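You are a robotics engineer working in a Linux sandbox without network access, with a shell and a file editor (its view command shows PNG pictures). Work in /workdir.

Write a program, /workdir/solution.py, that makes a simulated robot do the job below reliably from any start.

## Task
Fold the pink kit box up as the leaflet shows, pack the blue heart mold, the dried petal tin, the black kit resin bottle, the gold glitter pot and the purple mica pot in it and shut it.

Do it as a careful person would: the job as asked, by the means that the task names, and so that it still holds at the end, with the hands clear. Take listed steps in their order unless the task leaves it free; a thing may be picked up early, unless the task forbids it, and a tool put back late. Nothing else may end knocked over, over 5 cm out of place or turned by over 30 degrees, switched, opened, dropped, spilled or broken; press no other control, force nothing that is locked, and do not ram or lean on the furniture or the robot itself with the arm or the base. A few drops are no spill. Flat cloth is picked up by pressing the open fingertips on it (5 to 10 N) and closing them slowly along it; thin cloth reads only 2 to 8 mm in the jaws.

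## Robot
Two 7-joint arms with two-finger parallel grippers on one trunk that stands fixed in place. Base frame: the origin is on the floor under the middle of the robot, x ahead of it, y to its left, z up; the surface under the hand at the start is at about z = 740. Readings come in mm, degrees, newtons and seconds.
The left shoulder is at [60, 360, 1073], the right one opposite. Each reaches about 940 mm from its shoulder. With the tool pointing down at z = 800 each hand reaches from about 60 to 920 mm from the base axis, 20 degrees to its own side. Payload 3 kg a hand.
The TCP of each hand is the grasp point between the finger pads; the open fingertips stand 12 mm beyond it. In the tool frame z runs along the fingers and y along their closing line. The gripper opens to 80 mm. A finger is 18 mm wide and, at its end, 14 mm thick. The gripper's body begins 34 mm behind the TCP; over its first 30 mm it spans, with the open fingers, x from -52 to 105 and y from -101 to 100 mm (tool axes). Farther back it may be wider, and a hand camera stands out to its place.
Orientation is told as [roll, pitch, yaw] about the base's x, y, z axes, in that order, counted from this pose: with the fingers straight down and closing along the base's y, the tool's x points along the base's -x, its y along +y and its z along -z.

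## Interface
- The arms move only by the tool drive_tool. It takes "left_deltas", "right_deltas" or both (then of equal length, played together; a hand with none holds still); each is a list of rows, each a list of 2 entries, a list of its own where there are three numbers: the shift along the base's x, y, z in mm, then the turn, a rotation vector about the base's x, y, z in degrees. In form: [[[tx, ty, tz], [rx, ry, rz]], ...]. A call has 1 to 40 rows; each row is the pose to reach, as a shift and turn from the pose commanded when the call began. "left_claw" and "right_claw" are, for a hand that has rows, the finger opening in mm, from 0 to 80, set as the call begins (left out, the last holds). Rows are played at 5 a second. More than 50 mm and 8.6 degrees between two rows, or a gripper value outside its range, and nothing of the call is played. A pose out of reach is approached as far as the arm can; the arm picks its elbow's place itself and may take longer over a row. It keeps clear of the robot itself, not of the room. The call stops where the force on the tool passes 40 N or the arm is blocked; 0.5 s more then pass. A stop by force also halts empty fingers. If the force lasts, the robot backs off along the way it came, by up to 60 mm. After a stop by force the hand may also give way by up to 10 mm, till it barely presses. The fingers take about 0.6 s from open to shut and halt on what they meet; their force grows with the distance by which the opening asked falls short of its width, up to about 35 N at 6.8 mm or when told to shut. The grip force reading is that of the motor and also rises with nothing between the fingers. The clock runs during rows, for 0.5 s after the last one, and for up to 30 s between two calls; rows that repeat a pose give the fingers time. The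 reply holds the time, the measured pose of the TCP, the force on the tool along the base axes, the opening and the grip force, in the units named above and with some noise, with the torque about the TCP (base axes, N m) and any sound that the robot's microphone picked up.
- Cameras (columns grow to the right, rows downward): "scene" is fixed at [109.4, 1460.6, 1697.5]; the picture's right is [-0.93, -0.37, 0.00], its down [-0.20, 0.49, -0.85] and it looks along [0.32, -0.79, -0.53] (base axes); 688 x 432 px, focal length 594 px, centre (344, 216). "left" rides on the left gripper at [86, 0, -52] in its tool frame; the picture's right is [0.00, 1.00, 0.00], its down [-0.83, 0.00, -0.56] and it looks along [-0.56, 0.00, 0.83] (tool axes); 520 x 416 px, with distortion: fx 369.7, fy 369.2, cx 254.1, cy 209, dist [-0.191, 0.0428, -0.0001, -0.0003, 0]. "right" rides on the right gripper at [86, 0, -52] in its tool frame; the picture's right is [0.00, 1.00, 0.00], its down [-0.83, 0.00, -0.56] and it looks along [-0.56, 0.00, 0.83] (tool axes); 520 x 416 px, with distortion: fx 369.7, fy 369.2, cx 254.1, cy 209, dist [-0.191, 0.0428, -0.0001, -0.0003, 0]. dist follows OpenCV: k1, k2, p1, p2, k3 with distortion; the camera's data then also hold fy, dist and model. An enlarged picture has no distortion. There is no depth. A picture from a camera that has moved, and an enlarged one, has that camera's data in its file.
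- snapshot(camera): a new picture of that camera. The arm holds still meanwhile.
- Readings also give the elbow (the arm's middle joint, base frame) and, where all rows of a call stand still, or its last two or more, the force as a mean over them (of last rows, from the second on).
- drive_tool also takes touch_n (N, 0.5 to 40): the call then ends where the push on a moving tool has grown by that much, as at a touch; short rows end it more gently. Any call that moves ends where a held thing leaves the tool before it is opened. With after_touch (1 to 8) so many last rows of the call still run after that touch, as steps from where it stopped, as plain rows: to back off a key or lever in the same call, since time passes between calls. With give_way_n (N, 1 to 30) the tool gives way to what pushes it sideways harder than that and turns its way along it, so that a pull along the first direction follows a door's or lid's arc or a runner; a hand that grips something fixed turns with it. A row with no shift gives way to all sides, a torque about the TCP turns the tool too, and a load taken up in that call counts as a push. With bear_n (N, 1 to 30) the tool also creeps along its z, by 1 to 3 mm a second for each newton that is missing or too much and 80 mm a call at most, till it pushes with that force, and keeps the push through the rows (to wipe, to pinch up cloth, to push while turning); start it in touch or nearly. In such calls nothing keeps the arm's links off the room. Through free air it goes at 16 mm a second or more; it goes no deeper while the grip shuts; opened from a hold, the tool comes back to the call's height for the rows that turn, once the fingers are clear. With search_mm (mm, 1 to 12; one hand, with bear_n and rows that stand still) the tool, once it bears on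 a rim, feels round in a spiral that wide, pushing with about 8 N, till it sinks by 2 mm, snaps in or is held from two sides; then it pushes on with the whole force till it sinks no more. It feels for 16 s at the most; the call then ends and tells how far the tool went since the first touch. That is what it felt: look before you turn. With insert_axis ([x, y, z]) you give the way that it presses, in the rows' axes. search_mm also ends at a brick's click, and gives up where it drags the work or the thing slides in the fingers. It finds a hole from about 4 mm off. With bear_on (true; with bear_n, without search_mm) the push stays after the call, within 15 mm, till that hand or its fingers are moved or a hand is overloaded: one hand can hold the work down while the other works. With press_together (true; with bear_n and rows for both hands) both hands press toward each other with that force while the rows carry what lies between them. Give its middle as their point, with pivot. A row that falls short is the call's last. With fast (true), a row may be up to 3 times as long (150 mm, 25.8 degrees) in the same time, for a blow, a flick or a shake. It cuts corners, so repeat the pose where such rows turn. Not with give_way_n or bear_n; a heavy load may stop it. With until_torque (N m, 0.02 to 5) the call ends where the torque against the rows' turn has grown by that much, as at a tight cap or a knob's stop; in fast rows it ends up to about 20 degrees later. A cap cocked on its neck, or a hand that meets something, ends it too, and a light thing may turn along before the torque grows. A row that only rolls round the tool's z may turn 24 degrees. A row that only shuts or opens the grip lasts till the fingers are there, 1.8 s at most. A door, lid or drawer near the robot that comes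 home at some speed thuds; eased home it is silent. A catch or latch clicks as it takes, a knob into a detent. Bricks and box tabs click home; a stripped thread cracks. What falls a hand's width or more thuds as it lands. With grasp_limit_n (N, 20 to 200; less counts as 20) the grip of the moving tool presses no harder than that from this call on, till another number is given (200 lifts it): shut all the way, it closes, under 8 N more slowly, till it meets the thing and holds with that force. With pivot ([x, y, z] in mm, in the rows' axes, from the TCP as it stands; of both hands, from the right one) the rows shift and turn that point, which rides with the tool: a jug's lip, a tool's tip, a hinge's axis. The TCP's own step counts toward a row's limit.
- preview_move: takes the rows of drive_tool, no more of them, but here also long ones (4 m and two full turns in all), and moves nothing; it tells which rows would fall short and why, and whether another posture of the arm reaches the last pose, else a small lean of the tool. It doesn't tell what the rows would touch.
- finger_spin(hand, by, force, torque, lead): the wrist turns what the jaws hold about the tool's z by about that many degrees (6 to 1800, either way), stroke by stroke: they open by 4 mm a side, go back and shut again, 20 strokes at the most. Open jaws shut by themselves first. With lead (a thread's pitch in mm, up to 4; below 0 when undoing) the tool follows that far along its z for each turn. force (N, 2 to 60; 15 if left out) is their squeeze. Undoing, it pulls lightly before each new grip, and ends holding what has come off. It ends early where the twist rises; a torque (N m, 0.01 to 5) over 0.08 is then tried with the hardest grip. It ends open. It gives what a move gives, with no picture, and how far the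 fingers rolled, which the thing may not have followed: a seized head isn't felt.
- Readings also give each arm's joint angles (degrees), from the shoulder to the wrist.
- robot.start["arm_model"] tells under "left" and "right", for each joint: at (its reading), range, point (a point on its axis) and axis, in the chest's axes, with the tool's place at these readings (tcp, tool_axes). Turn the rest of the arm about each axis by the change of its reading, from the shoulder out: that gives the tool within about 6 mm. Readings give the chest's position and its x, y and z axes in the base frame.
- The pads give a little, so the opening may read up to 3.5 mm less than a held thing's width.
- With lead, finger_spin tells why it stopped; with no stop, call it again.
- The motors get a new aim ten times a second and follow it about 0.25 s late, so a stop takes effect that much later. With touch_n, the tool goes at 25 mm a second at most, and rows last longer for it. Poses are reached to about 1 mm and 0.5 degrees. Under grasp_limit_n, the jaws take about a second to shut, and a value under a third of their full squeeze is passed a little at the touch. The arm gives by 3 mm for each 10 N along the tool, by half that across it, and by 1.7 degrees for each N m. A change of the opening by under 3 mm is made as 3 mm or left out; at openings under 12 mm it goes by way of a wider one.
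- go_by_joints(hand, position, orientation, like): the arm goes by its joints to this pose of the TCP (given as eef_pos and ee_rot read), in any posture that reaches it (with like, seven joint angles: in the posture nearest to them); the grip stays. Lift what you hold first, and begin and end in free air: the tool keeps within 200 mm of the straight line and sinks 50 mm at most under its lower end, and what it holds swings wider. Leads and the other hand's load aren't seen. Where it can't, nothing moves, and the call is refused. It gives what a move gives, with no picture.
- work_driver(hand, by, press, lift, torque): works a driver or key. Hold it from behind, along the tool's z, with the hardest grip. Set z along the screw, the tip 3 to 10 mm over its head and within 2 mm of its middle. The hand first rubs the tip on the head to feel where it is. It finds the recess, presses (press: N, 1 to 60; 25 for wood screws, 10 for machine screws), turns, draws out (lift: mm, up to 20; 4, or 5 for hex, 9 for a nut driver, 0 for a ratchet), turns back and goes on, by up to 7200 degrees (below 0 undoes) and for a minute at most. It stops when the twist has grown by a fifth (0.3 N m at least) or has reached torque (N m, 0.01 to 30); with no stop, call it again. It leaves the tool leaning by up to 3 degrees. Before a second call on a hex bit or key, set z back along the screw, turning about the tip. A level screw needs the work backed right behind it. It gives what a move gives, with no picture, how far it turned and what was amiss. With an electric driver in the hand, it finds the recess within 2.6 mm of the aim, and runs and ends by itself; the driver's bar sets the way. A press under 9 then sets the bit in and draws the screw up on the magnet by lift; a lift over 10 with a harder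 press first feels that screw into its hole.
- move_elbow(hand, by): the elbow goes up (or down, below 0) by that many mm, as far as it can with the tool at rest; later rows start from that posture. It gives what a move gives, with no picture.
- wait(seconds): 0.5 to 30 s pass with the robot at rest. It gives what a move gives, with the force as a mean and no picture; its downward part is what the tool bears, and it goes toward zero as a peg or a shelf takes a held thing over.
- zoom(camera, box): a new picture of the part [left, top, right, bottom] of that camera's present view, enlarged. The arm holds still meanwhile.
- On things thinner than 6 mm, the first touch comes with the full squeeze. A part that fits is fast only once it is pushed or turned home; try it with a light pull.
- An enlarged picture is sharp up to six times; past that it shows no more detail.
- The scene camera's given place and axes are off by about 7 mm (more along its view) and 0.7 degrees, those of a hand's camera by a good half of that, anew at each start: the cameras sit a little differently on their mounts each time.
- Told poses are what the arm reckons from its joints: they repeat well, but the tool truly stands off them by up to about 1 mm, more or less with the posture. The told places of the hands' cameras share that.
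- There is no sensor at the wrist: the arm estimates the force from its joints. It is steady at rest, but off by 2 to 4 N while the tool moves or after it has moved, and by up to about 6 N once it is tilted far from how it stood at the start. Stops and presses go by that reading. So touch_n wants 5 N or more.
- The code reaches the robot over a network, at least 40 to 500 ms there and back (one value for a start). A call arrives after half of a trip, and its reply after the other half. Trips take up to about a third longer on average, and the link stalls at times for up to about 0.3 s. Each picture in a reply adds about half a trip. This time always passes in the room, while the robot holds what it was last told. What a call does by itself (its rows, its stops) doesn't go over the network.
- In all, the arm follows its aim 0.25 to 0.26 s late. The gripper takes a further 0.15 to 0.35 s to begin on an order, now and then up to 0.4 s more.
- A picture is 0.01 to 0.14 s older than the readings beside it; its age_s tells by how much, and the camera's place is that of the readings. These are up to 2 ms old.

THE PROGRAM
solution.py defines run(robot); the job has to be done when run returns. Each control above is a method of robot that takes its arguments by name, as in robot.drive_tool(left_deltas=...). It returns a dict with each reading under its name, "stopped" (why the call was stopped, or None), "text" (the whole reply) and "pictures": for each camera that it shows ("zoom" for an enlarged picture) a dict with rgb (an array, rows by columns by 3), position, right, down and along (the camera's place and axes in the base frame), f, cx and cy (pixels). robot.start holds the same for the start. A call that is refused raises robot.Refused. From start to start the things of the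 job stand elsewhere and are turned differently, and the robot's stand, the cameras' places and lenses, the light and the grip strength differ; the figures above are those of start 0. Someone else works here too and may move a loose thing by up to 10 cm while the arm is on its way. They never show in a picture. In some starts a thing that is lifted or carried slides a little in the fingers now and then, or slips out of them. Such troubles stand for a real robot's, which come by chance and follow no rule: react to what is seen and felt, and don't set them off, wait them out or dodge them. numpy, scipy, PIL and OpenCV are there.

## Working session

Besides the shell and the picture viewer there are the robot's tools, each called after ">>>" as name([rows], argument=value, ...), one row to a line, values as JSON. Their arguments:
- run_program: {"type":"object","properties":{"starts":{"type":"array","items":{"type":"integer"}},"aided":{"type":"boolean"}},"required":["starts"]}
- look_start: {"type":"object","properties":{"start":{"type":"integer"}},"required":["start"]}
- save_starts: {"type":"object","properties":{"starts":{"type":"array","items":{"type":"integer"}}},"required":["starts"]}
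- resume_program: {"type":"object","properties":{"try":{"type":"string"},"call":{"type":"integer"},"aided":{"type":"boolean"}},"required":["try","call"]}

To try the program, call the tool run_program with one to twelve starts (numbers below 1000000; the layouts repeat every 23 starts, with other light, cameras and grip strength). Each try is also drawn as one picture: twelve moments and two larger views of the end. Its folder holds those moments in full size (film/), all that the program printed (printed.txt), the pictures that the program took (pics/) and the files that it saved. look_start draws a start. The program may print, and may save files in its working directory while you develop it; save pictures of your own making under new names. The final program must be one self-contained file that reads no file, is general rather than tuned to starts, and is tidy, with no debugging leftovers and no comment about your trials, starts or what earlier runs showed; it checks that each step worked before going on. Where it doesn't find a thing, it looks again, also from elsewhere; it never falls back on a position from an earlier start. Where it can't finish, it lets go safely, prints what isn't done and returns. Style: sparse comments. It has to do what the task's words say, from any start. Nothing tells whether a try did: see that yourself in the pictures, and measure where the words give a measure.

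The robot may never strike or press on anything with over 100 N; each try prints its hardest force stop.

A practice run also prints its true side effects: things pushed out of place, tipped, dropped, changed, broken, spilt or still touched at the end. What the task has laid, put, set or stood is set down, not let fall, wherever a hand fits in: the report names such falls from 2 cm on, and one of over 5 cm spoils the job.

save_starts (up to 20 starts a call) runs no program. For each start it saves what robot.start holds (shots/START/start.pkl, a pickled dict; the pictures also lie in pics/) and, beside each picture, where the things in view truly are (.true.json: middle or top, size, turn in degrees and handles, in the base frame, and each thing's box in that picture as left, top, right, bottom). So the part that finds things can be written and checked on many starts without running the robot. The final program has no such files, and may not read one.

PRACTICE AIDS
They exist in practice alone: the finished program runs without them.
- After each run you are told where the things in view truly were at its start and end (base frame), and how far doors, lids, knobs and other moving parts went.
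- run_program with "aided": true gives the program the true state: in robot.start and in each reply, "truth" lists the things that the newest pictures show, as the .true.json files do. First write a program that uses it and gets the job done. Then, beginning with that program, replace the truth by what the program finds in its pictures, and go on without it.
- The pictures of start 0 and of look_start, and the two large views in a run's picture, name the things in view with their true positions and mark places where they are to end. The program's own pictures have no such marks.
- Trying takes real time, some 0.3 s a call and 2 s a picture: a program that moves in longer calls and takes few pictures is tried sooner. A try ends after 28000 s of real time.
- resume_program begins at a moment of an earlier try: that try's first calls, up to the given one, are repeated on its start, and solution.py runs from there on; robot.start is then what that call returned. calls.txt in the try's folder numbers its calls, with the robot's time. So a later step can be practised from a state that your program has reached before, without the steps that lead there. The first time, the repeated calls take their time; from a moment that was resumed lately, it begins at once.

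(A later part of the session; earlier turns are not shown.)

>>> run_program(starts=[16,42,32,24,26,17,18,35], aided=true)

```text
start 16: the program ran to its end; ended at 771 s after 297 calls; force stops 0; side effects: none; picture: runs/064_start16/film.png
truly, at the start (base frame, mm): pink kit box middle [609.0, 185.0, 741.0], turned 7.0 degrees; blue heart mold middle [736.0, -196.0, 757.0], turned -101.0 degrees; pink kit box inside top [609.0, 187.0, 743.0], turned 7.0 degrees; dried petal tin middle [607.0, -182.0, 757.0], turned -93.0 degrees; black kit resin bottle middle [740.0, -111.0, 758.0], turned -92.0 degrees; gold glitter pot middle [651.0, -101.0, 759.0], turned -86.0 degrees; purple mica pot middle [566.0, -98.0, 759.0], turned -104.0 degrees; pink kit box left side middle [491.0, 172.0, 741.0], turned to -0.0 degrees (shut 90.0, open 0.0); pink kit box left back ear middle [479.0, 283.0, 741.0], turned to 0.0 degrees (shut 90.0, open 0.0); pink kit box back wall middle [596.0, 298.0, 741.0], turned to -0.0 degrees (shut 90.0, open 0.0); kit goods board middle [651.0, -144.0, 744.0], turned -96.0 degrees; pink kit box left front ear middle [505.0, 60.0, 741.0], turned to -0.0 degrees (shut 90.0, open 0.0); pink kit box front wall middle [622.0, 73.0, 741.0], turned to -0.0 degrees (shut 90.0, open 0.0); pink kit box wall top middle [625.0, 43.0, 741.0], turned to -0.0 degrees (shut 90.0, open 0.0); pink kit box right side middle [726.0, 199.0, 741.0], turned to 0.0 degrees (shut 90.0, open 0.0); pink kit box left lid wing middle [476.0, 396.0, 741.0], turned to 0.0 degrees (shut 90.0, open 0.0)
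truly, at the end (base frame, mm): pink kit box middle [614.0, 83.0, 741.0], turned -6.0 degrees; pink kit box wall top middle [605.0, 0.0, 795.0], turned to 87.4 degrees (shut 90.0, open 0.0); pink kit box lid flap middle [606.0, 8.0, 773.0], turned to 87.5 degrees (shut 90.0, open 0.0); pink kit box front wall middle [605.0, -3.0, 768.0], turned to 89.5 degrees (shut 90.0, open 0.0); pink kit box inner wall middle [606.0, 4.0, 769.0], turned to 91.8 degrees (shut 90.0, open 0.0); pink kit box back wall middle [622.0, 171.0, 768.0], turned to 87.6 degrees (shut 90.0, open 0.0); pink kit box left lid wing middle [529.0, 95.0, 774.0], turned to 95.2 degrees (shut 90.0, open 0.0); pink kit box left side middle [522.0, 92.0, 768.0], turned to 90.0 degrees (shut 90.0, open 0.0); pink kit box lid middle [614.0, 90.0, 795.0], turned to 92.2 degrees (shut 90.0, open 0.0); kit goods board middle [651.0, -144.0, 744.0], turned -96.0 degrees; pink kit box right side middle [705.0, 74.0, 768.0], turned to 89.8 degrees (shut 90.0, open 0.0)
truly, parts that move: pink kit box left side turns from 90 (shut) to 0 (open) degrees: -0 at the start, -0 to 160.5 on the way, 90 at the end; pink kit box left back ear turns from 90 (shut) to 0 (open) degrees: 0 at the start, -76.3 to 172 on the way, 89.5 at the end; pink kit box back wall turns from 90 (shut) to 0 (open) degrees: -0 at the start, -0.3 to 90.5 on the way, 87.6 at the end; pink kit box left front ear turns from 90 (shut) to 0 (open) degrees: -0 at the start, -76.4 to 157.3 on the way, 89.6 at the end; pink kit box front wall turns from 90 (shut) to 0 (open) degrees: -0 at the start, -0 to 90.5 on the way, 89.5 at the end; pink kit box wall top turns from 90 (shut) to 0 (open) degrees: -0 at the start, -0 to 132.4 on the way,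 87.4 at the end; pink kit box right side turns from 90 (shut) to 0 (open) degrees: 0 at the start, 0 to 159.7 on the way, 89.8 at the end; pink kit box left lid wing turns from 90 (shut) to 0 (open) degrees: 0 at the start, 0 to 172 on the way, 95.2 at the end

start 42: the program ran to its end; ended at 638 s after 273 calls; force stops 0; side effects: none; picture: runs/064_start42/film.png
truly, at the start (base frame, mm): pink kit box middle [628.0, 176.0, 741.0], turned 35.0 degrees; blue heart mold middle [774.0, -175.0, 757.0], turned -82.0 degrees; pink kit box inside top [628.0, 178.0, 743.0], turned 35.0 degrees; dried petal tin middle [647.0, -203.0, 757.0], turned -74.0 degrees; black kit resin bottle middle [750.0, -93.0, 758.0], turned -73.0 degrees; gold glitter pot middle [662.0, -113.0, 759.0], turned -67.0 degrees; purple mica pot middle [581.0, -137.0, 759.0], turned -85.0 degrees; pink kit box back wall middle [564.0, 270.0, 741.0], turned to -0.0 degrees (shut 90.0, open 0.0); pink kit box right side middle [726.0, 244.0, 741.0], turned to -0.0 degrees (shut 90.0, open 0.0); pink kit box right back ear middle [662.0, 336.0, 741.0], turned to 0.0 degrees (shut 90.0, open 0.0); pink kit box left side middle [531.0, 109.0, 741.0], turned to 0.0 degrees (shut 90.0, open 0.0); pink kit box front wall middle [693.0, 83.0, 741.0], turned to -0.0 degrees (shut 90.0, open 0.0); pink kit box left back ear middle [467.0, 202.0, 741.0], turned to 0.0 degrees (shut 90.0, open 0.0); pink kit box wall top middle [710.0, 59.0, 741.0], turned to -0.0 degrees (shut 90.0, open 0.0); pink kit box right front ear middle [790.0, 151.0, 741.0], turned to -0.0 degrees (shut 90.0, open 0.0); kit goods board middle [676.0, -153.0, 744.0], turned -77.0 degrees
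truly, at the end (base frame, mm): pink kit box wall top middle [591.0, 3.0, 795.0], turned to 89.2 degrees (shut 90.0, open 0.0); pink kit box front wall middle [590.0, -1.0, 768.0], turned to 89.5 degrees (shut 90.0, open 0.0); pink kit box inner wall middle [592.0, 7.0, 768.0], turned to 90.0 degrees (shut 90.0, open 0.0); pink kit box lid flap middle [592.0, 11.0, 767.0], turned to 86.3 degrees (shut 90.0, open 0.0); pink kit box back wall middle [619.0, 171.0, 768.0], turned to 88.2 degrees (shut 90.0, open 0.0); pink kit box lid middle [606.0, 92.0, 792.0], turned to 93.5 degrees (shut 90.0, open 0.0); pink kit box left lid wing middle [521.0, 103.0, 771.0], turned to 94.0 degrees (shut 90.0, open 0.0); pink kit box left side middle [514.0, 100.0, 768.0], turned to 89.5 degrees (shut 90.0, open 0.0); kit goods board middle [676.0, -153.0, 744.0], turned -77.0 degrees; pink kit box right side middle [695.0, 70.0, 768.0], turned to 89.5 degrees (shut 90.0, open 0.0); kit box leaflet middle [1001.0, 218.0, 873.0], turned -74.0 degrees
truly, parts that move: pink kit box back wall turns from 90 (shut) to 0 (open) degrees: -0 at the start, -0.4 to 90.5 on the way, 88.2 at the end; pink kit box right side turns from 90 (shut) to 0 (open) degrees: -0 at the start, -0 to 158.7 on the way, 89.5 at the end; pink kit box right back ear turns from 90 (shut) to 0 (open) degrees: 0 at the start, -70.6 to 170 on the way, 89.5 at the end; pink kit box left side turns from 90 (shut) to 0 (open) degrees: 0 at the start, 0 to 159.4 on the way, 89.5 at the end; pink kit box front wall turns from 90 (shut) to 0 (open) degrees: -0 at the start, -0 to 90.5 on the way, 89.5 at the end; pink kit box left back ear turns from 90 (shut) to 0 (open) degrees: 0 at the start, -72.8 to 171.5 on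 the way, 89.5 at the end; pink kit box wall top turns from 90 (shut) to 0 (open) degrees: -0 at the start, -0 to 133.2 on the way, 89.2 at the end; pink kit box right front ear turns from 90 (shut) to 0 (open) degrees: -0 at the start, -70.7 to 156.8 on the way, 89.6 at the end

start 32: the program ran to its end; ended at 963 s after 399 calls; force stops 2, the hardest at 40 N; side effects: none; picture: runs/064_start32/film.png
truly, at the start (base frame, mm): pink kit box middle [670.0, 193.0, 741.0], turned 31.0 degrees; blue heart mold middle [800.0, -147.0, 757.0], turned -68.0 degrees; pink kit box inside top [669.0, 195.0, 743.0], turned 31.0 degrees; dried petal tin middle [685.0, -206.0, 757.0], turned -60.0 degrees; black kit resin bottle middle [757.0, -74.0, 758.0], turned -59.0 degrees; gold glitter pot middle [677.0, -115.0, 759.0], turned -53.0 degrees; purple mica pot middle [604.0, -159.0, 759.0], turned -71.0 degrees; pink kit box left back ear middle [511.0, 229.0, 741.0], turned to 0.0 degrees (shut 90.0, open 0.0); pink kit box left side middle [569.0, 133.0, 741.0], turned to 0.0 degrees (shut 90.0, open 0.0); pink kit box back wall middle [612.0, 291.0, 741.0], turned to -0.0 degrees (shut 90.0, open 0.0); kit goods board middle [700.0, -150.0, 744.0], turned -63.0 degrees; pink kit box left lid wing middle [463.0, 331.0, 741.0], turned to 0.0 degrees (shut 90.0, open 0.0); pink kit box lid middle [557.0, 383.0, 741.0], turned to -0.0 degrees (shut 90.0, open 0.0); pink kit box left front ear middle [627.0, 36.0, 741.0], turned to -0.0 degrees (shut 90.0, open 0.0); pink kit box front wall middle [728.0, 96.0, 741.0], turned to -0.0 degrees (shut 90.0, open 0.0); pink kit box right back ear middle [714.0, 350.0, 741.0], turned to 0.0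 degrees (shut 90.0, open 0.0)
truly, at the end (base frame, mm): pink kit box middle [607.0, 90.0, 741.0], turned -9.0 degrees; pink kit box wall top middle [594.0, 7.0, 795.0], turned to 88.3 degrees (shut 90.0, open 0.0); pink kit box front wall middle [594.0, 4.0, 768.0], turned to 89.5 degrees (shut 90.0, open 0.0); pink kit box inner wall middle [595.0, 11.0, 769.0], turned to 91.0 degrees (shut 90.0, open 0.0); pink kit box lid flap middle [595.0, 16.0, 770.0], turned to 86.5 degrees (shut 90.0, open 0.0); pink kit box back wall middle [620.0, 177.0, 768.0], turned to 87.7 degrees (shut 90.0, open 0.0); pink kit box left lid wing middle [522.0, 107.0, 772.0], turned to 93.1 degrees (shut 90.0, open 0.0); pink kit box left side middle [516.0, 104.0, 768.0], turned to 89.7 degrees (shut 90.0, open 0.0); pink kit box lid middle [608.0, 97.0, 793.0], turned to 93.3 degrees (shut 90.0, open 0.0); kit goods board middle [701.0, -150.0, 744.0], turned -63.0 degrees; pink kit box right side middle [697.0, 76.0, 768.0], turned to 89.4 degrees (shut 90.0, open 0.0)
truly, parts that move: pink kit box left back ear turns from 90 (shut) to 0 (open) degrees: 0 at the start, -73 to 171.8 on the way, 89.5 at the end; pink kit box left side turns from 90 (shut) to 0 (open) degrees: 0 at the start, 0 to 159.5 on the way, 89.7 at the end; pink kit box back wall turns from 90 (shut) to 0 (open) degrees: -0 at the start, -0.4 to 90.7 on the way, 87.7 at the end; pink kit box left lid wing turns from 90 (shut) to 0 (open) degrees: 0 at the start, 0 to 172 on the way, 93.1 at the end; pink kit box lid turns from 90 (shut) to 0 (open) degrees: -0 at the start, -0.8 to 93.3 on the way, 93.3 at the end; pink kit box left front ear turns from 90 (shut) to 0 (open) degrees: -0 at the start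, -73.1 to 157.4 on the way, 89.6 at the end; pink kit box front wall turns from 90 (shut) to 0 (open) degrees: -0 at the start, -0 to 90.5 on the way, 89.5 at the end; pink kit box right back ear turns from 90 (shut) to 0 (open) degrees: 0 at the start, -73 to 171.2 on the way, 89.5 at the end
Stopped while shutting the lid: stopped in row 15 (left hand): the force on the tool passed its limit at 40 N (the readings are from after the stop); the commanded pose is now the measured one
Stopped while shutting the lid: stopped in row 15 (left hand): the force on the tool passed its limit at 40 N (the readings are from after the stop); the commanded pose is now the measured one
Not done: packing the black kit resin bottle

start 24: the program ran to its end; ended at 663 s after 290 calls; force stops 2, the hardest at 40 N; side effects: none; picture: runs/064_start24/film.png
truly, at the start (base frame, mm): pink kit box middle [666.0, 219.0, 741.0], turned -22.0 degrees; blue heart mold middle [776.0, -189.0, 757.0], turned -96.0 degrees; pink kit box inside top [667.0, 221.0, 743.0], turned -22.0 degrees; dried petal tin middle [646.0, -187.0, 757.0], turned -88.0 degrees; black kit resin bottle middle [772.0, -104.0, 758.0], turned -87.0 degrees; gold glitter pot middle [682.0, -102.0, 759.0], turned -81.0 degrees; purple mica pot middle [597.0, -107.0, 759.0], turned -99.0 degrees; pink kit box left side middle [557.0, 264.0, 741.0], turned to 0.0 degrees (shut 90.0, open 0.0); pink kit box left front ear middle [514.0, 160.0, 741.0], turned to -0.0 degrees (shut 90.0, open 0.0); pink kit box front wall middle [623.0, 114.0, 741.0], turned to -0.0 degrees (shut 90.0, open 0.0); pink kit box left back ear middle [600.0, 368.0, 741.0], turned to 0.0 degrees (shut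 90.0, open 0.0); pink kit box wall top middle [612.0, 87.0, 741.0], turned to -0.0 degrees (shut 90.0, open 0.0); pink kit box back wall middle [709.0, 324.0, 741.0], turned to -0.0 degrees (shut 90.0, open 0.0); pink kit box inner wall middle [601.0, 59.0, 741.0], turned to -0.0 degrees (shut 90.0, open 0.0); pink kit box right side middle [776.0, 174.0, 741.0], turned to 0.0 degrees (shut 90.0, open 0.0); kit goods board middle [687.0, -145.0, 744.0], turned -91.0 degrees
truly, at the end (base frame, mm): pink kit box wall top middle [595.0, 2.0, 795.0], turned to 90.1 degrees (shut 90.0, open 0.0); pink kit box front wall middle [594.0, -1.0, 768.0], turned to 89.5 degrees (shut 90.0, open 0.0); pink kit box inner wall middle [595.0, 6.0, 768.0], turned to 89.1 degrees (shut 90.0, open 0.0); pink kit box lid flap middle [596.0, 10.0, 766.0], turned to 86.6 degrees (shut 90.0, open 0.0); pink kit box back wall middle [618.0, 171.0, 768.0], turned to 88.8 degrees (shut 90.0, open 0.0); pink kit box left side middle [515.0, 97.0, 768.0], turned to 89.8 degrees (shut 90.0, open 0.0); pink kit box left lid wing middle [521.0, 100.0, 771.0], turned to 93.7 degrees (shut 90.0, open 0.0); pink kit box lid middle [607.0, 91.0, 791.0], turned to 93.3 degrees (shut 90.0, open 0.0); kit goods board middle [687.0, -145.0, 744.0], turned -91.0 degrees; pink kit box right side middle [697.0, 72.0, 768.0], turned to 89.5 degrees (shut 90.0, open 0.0)
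truly, parts that move: pink kit box left side turns from 90 (shut) to 0 (open) degrees: 0 at the start, 0 to 160.5 on the way, 89.8 at the end; pink kit box left front ear turns from 90 (shut) to 0 (open) degrees: -0 at the start, -76.5 to 157.3 on the way, 89.6 at the end; pink kit box front wall turns from 90 (shut) to 0 (open) degrees: -0 at the start, -0 to 90.5 on the way, 89.5 at the end; pink kit box left back ear turns from 90 (shut) to 0 (open) degrees: 0 at the start, -76.4 to 172 on the way, 89.5 at the end; pink kit box wall top turns from 90 (shut) to 0 (open) degrees: -0 at the start, -0 to 132.3 on the way, 90.1 at the end; pink kit box back wall turns from 90 (shut) to 0 (open) degrees: -0 at the start, -0.4 to 90.5 on the way, 88.8 at the end; pink kit box inner wall turns from 90 (shut) to 0 (open) degrees: -0 at the start, -0 to 104 on the way, 89.1 at the end; pink kit box right side turns from 90 (shut) to 0 (open) degrees: 0 at the start, 0 to 159.6 on the way, 89.5 at the end
Stopped while shutting the lid: stopped in row 14 (left hand): the force on the tool passed its limit at 40 N (the readings are from after the stop); the commanded pose is now the measured one
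Stopped while shutting the lid: stopped in row 14 (left hand): the force on the tool passed its limit at 40 N (the readings are from after the stop); the commanded pose is now the measured one

start 26: the program ran to its end; ended at 756 s after 269 calls; force stops 0; side effects: none; picture: runs/064_start26/film.png
truly, at the start (base frame, mm): pink kit box middle [605.0, 142.0, 741.0], turned 5.0 degrees; blue heart mold middle [798.0, -180.0, 757.0], turned -86.0 degrees; pink kit box inside top [605.0, 144.0, 743.0], turned 5.0 degrees; dried petal tin middle [670.0, -201.0, 757.0], turned -78.0 degrees; black kit resin bottle middle [779.0, -97.0, 758.0], turned -77.0 degrees; gold glitter pot middle [691.0, -112.0, 759.0], turned -71.0 degrees; purple mica pot middle [608.0, -132.0, 759.0], turned -89.0 degrees; pink kit box back wall middle [595.0, 255.0, 741.0], turned to -0.0 degrees (shut 90.0, open 0.0); pink kit box right side middle [723.0, 153.0, 741.0], turned to 0.0 degrees (shut 90.0, open 0.0); pink kit box right back ear middle [712.0, 265.0, 741.0], turned to 0.0 degrees (shut 90.0, open 0.0); pink kit box left side middle [487.0, 131.0, 741.0], turned to -0.0 degrees (shut 90.0, open 0.0); pink kit box left back ear middle [477.0, 243.0, 741.0], turned to 0.0 degrees (shut 90.0, open 0.0); pink kit box front wall middle [616.0, 30.0, 741.0], turned to -0.0 degrees (shut 90.0, open 0.0); pink kit box lid middle [585.0, 363.0, 741.0], turned to 0.0 degrees (shut 90.0, open 0.0); pink kit box wall top middle [619.0, 0.0, 741.0], turned to -0.0 degrees (shut 90.0, open 0.0); pink kit box right front ear middle [733.0, 41.0, 741.0], turned to -0.0 degrees (shut 90.0, open 0.0)
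truly, at the end (base frame, mm): pink kit box middle [605.0, 84.0, 741.0], turned -8.0 degrees; pink kit box wall top middle [594.0, 2.0, 795.0], turned to 89.7 degrees (shut 90.0, open 0.0); pink kit box front wall middle [594.0, -2.0, 768.0], turned to 89.5 degrees (shut 90.0, open 0.0); pink kit box lid flap middle [595.0, 10.0, 771.0], turned to 86.9 degrees (shut 90.0, open 0.0); pink kit box inner wall middle [595.0, 5.0, 768.0], turned to 89.5 degrees (shut 90.0, open 0.0); pink kit box back wall middle [617.0, 171.0, 768.0], turned to 87.7 degrees (shut 90.0, open 0.0); pink kit box left lid wing middle [522.0, 99.0, 773.0], turned to 95.9 degrees (shut 90.0, open 0.0); pink kit box left side middle [515.0, 96.0, 768.0], turned to 89.9 degrees (shut 90.0, open 0.0); pink kit box lid middle [606.0, 91.0, 794.0], turned to 92.8 degrees (shut 90.0, open 0.0); pink kit box right lid wing middle [690.0, 77.0, 773.0], turned to 96.6 degrees (shut 90.0, open 0.0); kit goods board middle [703.0, -152.0, 744.0], turned -81.0 degrees; pink kit box right side middle [696.0, 72.0, 768.0], turned to 89.8 degrees (shut 90.0, open 0.0)
truly, parts that move: pink kit box back wall turns from 90 (shut) to 0 (open) degrees: -0 at the start, -0.3 to 90.5 on the way, 87.7 at the end; pink kit box right side turns from 90 (shut) to 0 (open) degrees: 0 at the start, 0 to 159.7 on the way, 89.8 at the end; pink kit box right back ear turns from 90 (shut) to 0 (open) degrees: 0 at the start, -74.1 to 169.7 on the way, 89.5 at the end; pink kit box left side turns from 90 (shut) to 0 (open) degrees: -0 at the start, -0 to 160.6 on the way, 89.9 at the end; pink kit box left back ear turns from 90 (shut) to 0 (open) degrees: 0 at the start, -76.9 to 172 on the way, 89.5 at the end; pink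 kit box front wall turns from 90 (shut) to 0 (open) degrees: -0 at the start, -0 to 90.5 on the way, 89.5 at the end; pink kit box lid turns from 90 (shut) to 0 (open) degrees: 0 at the start, -0.8 to 92.8 on the way, 92.8 at the end; pink kit box wall top turns from 90 (shut) to 0 (open) degrees: -0 at the start, -0 to 134.5 on the way, 89.7 at the end

start 17: the program ran to its end; ended at 704 s after 311 calls; force stops 1, the hardest at 40 N; side effects: none; picture: runs/064_start17/film.png
truly, at the start (base frame, mm): pink kit box middle [624.0, 202.0, 741.0], turned -7.0 degrees; blue heart mold middle [769.0, -185.0, 757.0], turned -95.0 degrees; pink kit box inside top [625.0, 203.0, 743.0], turned -7.0 degrees; dried petal tin middle [639.0, -184.0, 757.0], turned -87.0 degrees; black kit resin bottle middle [764.0, -100.0, 758.0], turned -86.0 degrees; gold glitter pot middle [674.0, -99.0, 759.0], turned -80.0 degrees; purple mica pot middle [589.0, -105.0, 759.0], turned -98.0 degrees; kit goods board middle [679.0, -141.0, 744.0], turned -90.0 degrees; pink kit box back wall middle [638.0, 314.0, 741.0], turned to -0.0 degrees (shut 90.0, open 0.0); pink kit box left side middle [507.0, 216.0, 741.0], turned to 0.0 degrees (shut 90.0, open 0.0); pink kit box right side middle [742.0, 187.0, 741.0], turned to 0.0 degrees (shut 90.0, open 0.0); pink kit box front wall middle [611.0, 89.0, 741.0], turned to -0.0 degrees (shut 90.0, open 0.0); pink kit box left back ear middle [521.0, 327.0, 741.0], turned to 0.0 degrees (shut 90.0, open 0.0); pink kit box wall top middle [607.0, 59.0, 741.0], turned to -0.0 degrees (shut 90.0, open 0.0); pink kit box right back ear middle [755.0, 299.0, 741.0], turned to 0.0 degrees (shut 90.0, open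 0.0); pink kit box left front ear middle [494.0, 104.0, 741.0], turned to -0.0 degrees (shut 90.0, open 0.0)
truly, at the end (base frame, mm): pink kit box middle [608.0, 82.0, 741.0], turned -8.0 degrees; pink kit box wall top middle [596.0, 0.0, 795.0], turned to 87.7 degrees (shut 90.0, open 0.0); pink kit box front wall middle [596.0, -4.0, 768.0], turned to 89.5 degrees (shut 90.0, open 0.0); pink kit box lid flap middle [597.0, 8.0, 771.0], turned to 87.5 degrees (shut 90.0, open 0.0); pink kit box inner wall middle [597.0, 3.0, 769.0], turned to 91.5 degrees (shut 90.0, open 0.0); pink kit box back wall middle [620.0, 169.0, 768.0], turned to 88.1 degrees (shut 90.0, open 0.0); pink kit box left lid wing middle [523.0, 98.0, 773.0], turned to 93.5 degrees (shut 90.0, open 0.0); pink kit box left side middle [517.0, 95.0, 768.0], turned to 89.3 degrees (shut 90.0, open 0.0); pink kit box lid middle [609.0, 89.0, 794.0], turned to 92.3 degrees (shut 90.0, open 0.0); kit goods board middle [679.0, -141.0, 744.0], turned -90.0 degrees; pink kit box right side middle [699.0, 69.0, 768.0], turned to 89.3 degrees (shut 90.0, open 0.0)
truly, parts that move: pink kit box back wall turns from 90 (shut) to 0 (open) degrees: -0 at the start, -0.4 to 90.6 on the way, 88.1 at the end; pink kit box left side turns from 90 (shut) to 0 (open) degrees: 0 at the start, 0 to 159.3 on the way, 89.3 at the end; pink kit box right side turns from 90 (shut) to 0 (open) degrees: 0 at the start, 0 to 159.2 on the way, 89.3 at the end; pink kit box front wall turns from 90 (shut) to 0 (open) degrees: -0 at the start, -0 to 90.5 on the way, 89.5 at the end; pink kit box left back ear turns from 90 (shut) to 0 (open) degrees: 0 at the start, -73.2 to 172 on the way, 90.1 at the end; pink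 kit box wall top turns from 90 (shut) to 0 (open) degrees: -0 at the start, -0 to 132.5 on the way, 87.7 at the end; pink kit box right back ear turns from 90 (shut) to 0 (open) degrees: 0 at the start, -72.7 to 167.3 on the way, 90.1 at the end; pink kit box left front ear turns from 90 (shut) to 0 (open) degrees: -0 at the start, -73.2 to 157.1 on the way, 89.6 at the end
Stopped while shutting the lid: stopped in row 5 (left hand): the force on the tool passed its limit at 40 N (the readings are from after the stop); the commanded pose is now the measured one

start 18: the program ran to its end; ended at 681 s after 271 calls; force stops 0; side effects: none; picture: runs/064_start18/film.png
truly, at the start (base frame, mm): pink kit box middle [655.0, 206.0, 741.0], turned 9.0 degrees; blue heart mold middle [765.0, -210.0, 757.0], turned -106.0 degrees; pink kit box inside top [654.0, 208.0, 743.0], turned 9.0 degrees; dried petal tin middle [637.0, -185.0, 757.0], turned -98.0 degrees; black kit resin bottle middle [776.0, -126.0, 758.0], turned -97.0 degrees; gold glitter pot middle [687.0, -109.0, 759.0], turned -91.0 degrees; purple mica pot middle [603.0, -98.0, 759.0], turned -109.0 degrees; kit goods board middle [684.0, -151.0, 744.0], turned -101.0 degrees; pink kit box left side middle [538.0, 187.0, 741.0], turned to 0.0 degrees (shut 90.0, open 0.0); pink kit box back wall middle [637.0, 318.0, 741.0], turned to -0.0 degrees (shut 90.0, open 0.0); pink kit box left back ear middle [520.0, 298.0, 741.0], turned to 0.0 degrees (shut 90.0, open 0.0); pink kit box front wall middle [673.0, 94.0, 741.0], turned to -0.0 degrees (shut 90.0, open 0.0); pink kit box left front ear middle [556.0, 76.0, 741.0], turned to -0.0 degrees (shut 90.0, open 0.0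); pink kit box right side middle [771.0, 225.0, 741.0], turned to 0.0 degrees (shut 90.0, open 0.0); pink kit box right back ear middle [753.0, 336.0, 741.0], turned to 0.0 degrees (shut 90.0, open 0.0); pink kit box lid middle [619.0, 425.0, 741.0], turned to 0.0 degrees (shut 90.0, open 0.0)
truly, at the end (base frame, mm): pink kit box middle [608.0, 85.0, 741.0], turned -8.0 degrees; pink kit box wall top middle [597.0, 2.0, 795.0], turned to 85.8 degrees (shut 90.0, open 0.0); pink kit box lid flap middle [598.0, 10.0, 773.0], turned to 87.8 degrees (shut 90.0, open 0.0); pink kit box front wall middle [596.0, -1.0, 768.0], turned to 89.5 degrees (shut 90.0, open 0.0); pink kit box inner wall middle [597.0, 6.0, 769.0], turned to 93.5 degrees (shut 90.0, open 0.0); pink kit box back wall middle [620.0, 172.0, 768.0], turned to 87.8 degrees (shut 90.0, open 0.0); pink kit box left lid wing middle [524.0, 100.0, 774.0], turned to 94.8 degrees (shut 90.0, open 0.0); pink kit box lid middle [609.0, 92.0, 795.0], turned to 92.0 degrees (shut 90.0, open 0.0); pink kit box left side middle [517.0, 97.0, 768.0], turned to 89.2 degrees (shut 90.0, open 0.0); kit goods board middle [684.0, -151.0, 744.0], turned -101.0 degrees; pink kit box right side middle [699.0, 72.0, 768.0], turned to 89.2 degrees (shut 90.0, open 0.0); kit box leaflet middle [1015.0, 230.0, 873.0], turned -86.0 degrees
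truly, parts that move: pink kit box left side turns from 90 (shut) to 0 (open) degrees: 0 at the start, 0 to 159.1 on the way, 89.2 at the end; pink kit box back wall turns from 90 (shut) to 0 (open) degrees: -0 at the start, -0.3 to 90.5 on the way, 87.8 at the end; pink kit box left back ear turns from 90 (shut) to 0 (open) degrees: 0 at the start, -71.9 to 172 on the way, 89.6 at the end; pink kit box front wall turns from 90 (shut) to 0 (open) degrees: -0 at the start, -0 to 90.5 on the way, 89.5 at the end; pink kit box left front ear turns from 90 (shut) to 0 (open) degrees: -0 at the start, -71.9 to 156.8 on the way, 89.6 at the end; pink kit box right side turns from 90 (shut) to 0 (open) degrees: 0 at the start, 0 to 159.5 on the way, 89.2 at the end; pink kit box right back ear turns from 90 (shut) to 0 (open) degrees: 0 at the start, -73 to 170.6 on the way, 89.6 at the end; pink kit box lid turns from 90 (shut) to 0 (open) degrees: 0 at the start, -0.8 to 92 on the way, 92 at the end

start 35: the program ran to its end; ended at 889 s after 402 calls; force stops 3, the hardest at 40 N; side effects: none; picture: runs/064_start35/film.png
truly, at the start (base frame, mm): pink kit box middle [617.0, 198.0, 741.0], turned -15.0 degrees; blue heart mold middle [748.0, -191.0, 757.0], turned -96.0 degrees; pink kit box inside top [618.0, 200.0, 743.0], turned -15.0 degrees; dried petal tin middle [618.0, -190.0, 757.0], turned -88.0 degrees; black kit resin bottle middle [744.0, -106.0, 758.0], turned -87.0 degrees; gold glitter pot middle [654.0, -105.0, 759.0], turned -81.0 degrees; purple mica pot middle [569.0, -110.0, 759.0], turned -99.0 degrees; pink kit box left back ear middle [533.0, 337.0, 741.0], turned to 0.0 degrees (shut 90.0, open 0.0);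 pink kit box back wall middle [647.0, 308.0, 741.0], turned to -0.0 degrees (shut 90.0, open 0.0); pink kit box left side middle [503.0, 229.0, 741.0], turned to -0.0 degrees (shut 90.0, open 0.0); pink kit box left lid wing middle [572.0, 443.0, 741.0], turned to 0.0 degrees (shut 90.0, open 0.0); pink kit box lid middle [675.0, 412.0, 741.0], turned to 0.0 degrees (shut 90.0, open 0.0); pink kit box right back ear middle [761.0, 276.0, 741.0], turned to 0.0 degrees (shut 90.0, open 0.0); pink kit box right side middle [732.0, 168.0, 741.0], turned to 0.0 degrees (shut 90.0, open 0.0); pink kit box left front ear middle [474.0, 120.0, 741.0], turned to -0.0 degrees (shut 90.0, open 0.0); pink kit box front wall middle [588.0, 89.0, 741.0], turned to -0.0 degrees (shut 90.0, open 0.0)
truly, at the end (base frame, mm): pink kit box middle [614.0, 85.0, 741.0], turned -8.0 degrees; pink kit box lid flap middle [603.0, 13.0, 814.0], turned to 92.3 degrees (shut 90.0, open 0.0); pink kit box wall top middle [602.0, 2.0, 795.0], turned to 89.5 degrees (shut 90.0, open 0.0); pink kit box front wall middle [601.0, -1.0, 768.0], turned to 89.4 degrees (shut 90.0, open 0.0); pink kit box left lid wing middle [529.0, 100.0, 796.0], turned to 93.0 degrees (shut 90.0, open 0.0); pink kit box back wall middle [627.0, 172.0, 768.0], turned to 86.3 degrees (shut 90.0, open 0.0); pink kit box lid middle [615.0, 95.0, 815.0], turned to 79.0 degrees (shut 90.0, open 0.0); pink kit box left side middle [523.0, 98.0, 768.0], turned to 89.3 degrees (shut 90.0, open 0.0); kit goods board middle [659.0, -147.0, 744.0], turned -91.0 degrees; pink kit box right lid wing middle [699.0, 74.0, 796.0], turned to 92.8 degrees (shut 90.0, open 0.0); pink kit box right side middle [705.0, 71.0, 768.0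], turned to 89.2 degrees (shut 90.0, open 0.0); kit box leaflet middle [998.0, 192.0, 873.0], turned -96.0 degrees
truly, parts that move: pink kit box left back ear turns from 90 (shut) to 0 (open) degrees: 0 at the start, -74 to 172 on the way, 89.4 at the end; pink kit box back wall turns from 90 (shut) to 0 (open) degrees: -0 at the start, -0.2 to 90.5 on the way, 86.3 at the end; pink kit box left side turns from 90 (shut) to 0 (open) degrees: -0 at the start, -0 to 159.6 on the way, 89.3 at the end; pink kit box left lid wing turns from 90 (shut) to 0 (open) degrees: 0 at the start, 0 to 172 on the way, 93 at the end; pink kit box lid turns from 90 (shut) to 0 (open) degrees: 0 at the start, -0.9 to 81.3 on the way, 79 at the end; pink kit box right back ear turns from 90 (shut) to 0 (open) degrees: 0 at the start, -72.7 to 172 on the way, 89.4 at the end; pink kit box right side turns from 90 (shut) to 0 (open) degrees: 0 at the start, 0 to 159.4 on the way, 89.2 at the end; pink kit box left front ear turns from 90 (shut) to 0 (open) degrees: -0 at the start, -74.1 to 157.8 on the way, 89.6 at the end
Stopped while shutting the lid: stopped in row 4 (left hand): the force on the tool passed its limit at 40 N (the readings are from after the stop); the commanded pose is now the measured one
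Stopped while shutting the lid: stopped in row 3 (left hand): the force on the tool passed its limit at 40 N (the readings are from after the stop); the commanded pose is now the measured one
Stopped while shutting the lid: stopped in row 4 (left hand): the force on the tool passed its limit at 40 N (the readings are from after the stop); the commanded pose is now the measured one
Not done: packing the black kit resin bottle
Not done: shutting the lid, and all that follows it
```

```bash
cd /workdir; ls; wc -l src/*.py
```

```text
__pycache__
dev
mk.sh
mont.py
out.txt
pics
runs
shots
solution.py
src
src_051
src_052
start0
t1.py
t10.py
t11.py
t12.py
t13.py
t14.py
t15.py
t2.py
t3.py
t4.py
t5.py
t6.py
t7.py
t8.py
t9.py
  223 src/a_arms.py
  252 src/b_model.py
  158 src/c_eyes.py
   97 src/c_goods.py
   24 src/c_truth.py
  443 src/d_job.py
   93 src/x_dev.py
   13 src/y_exp.py
 1303 total
```

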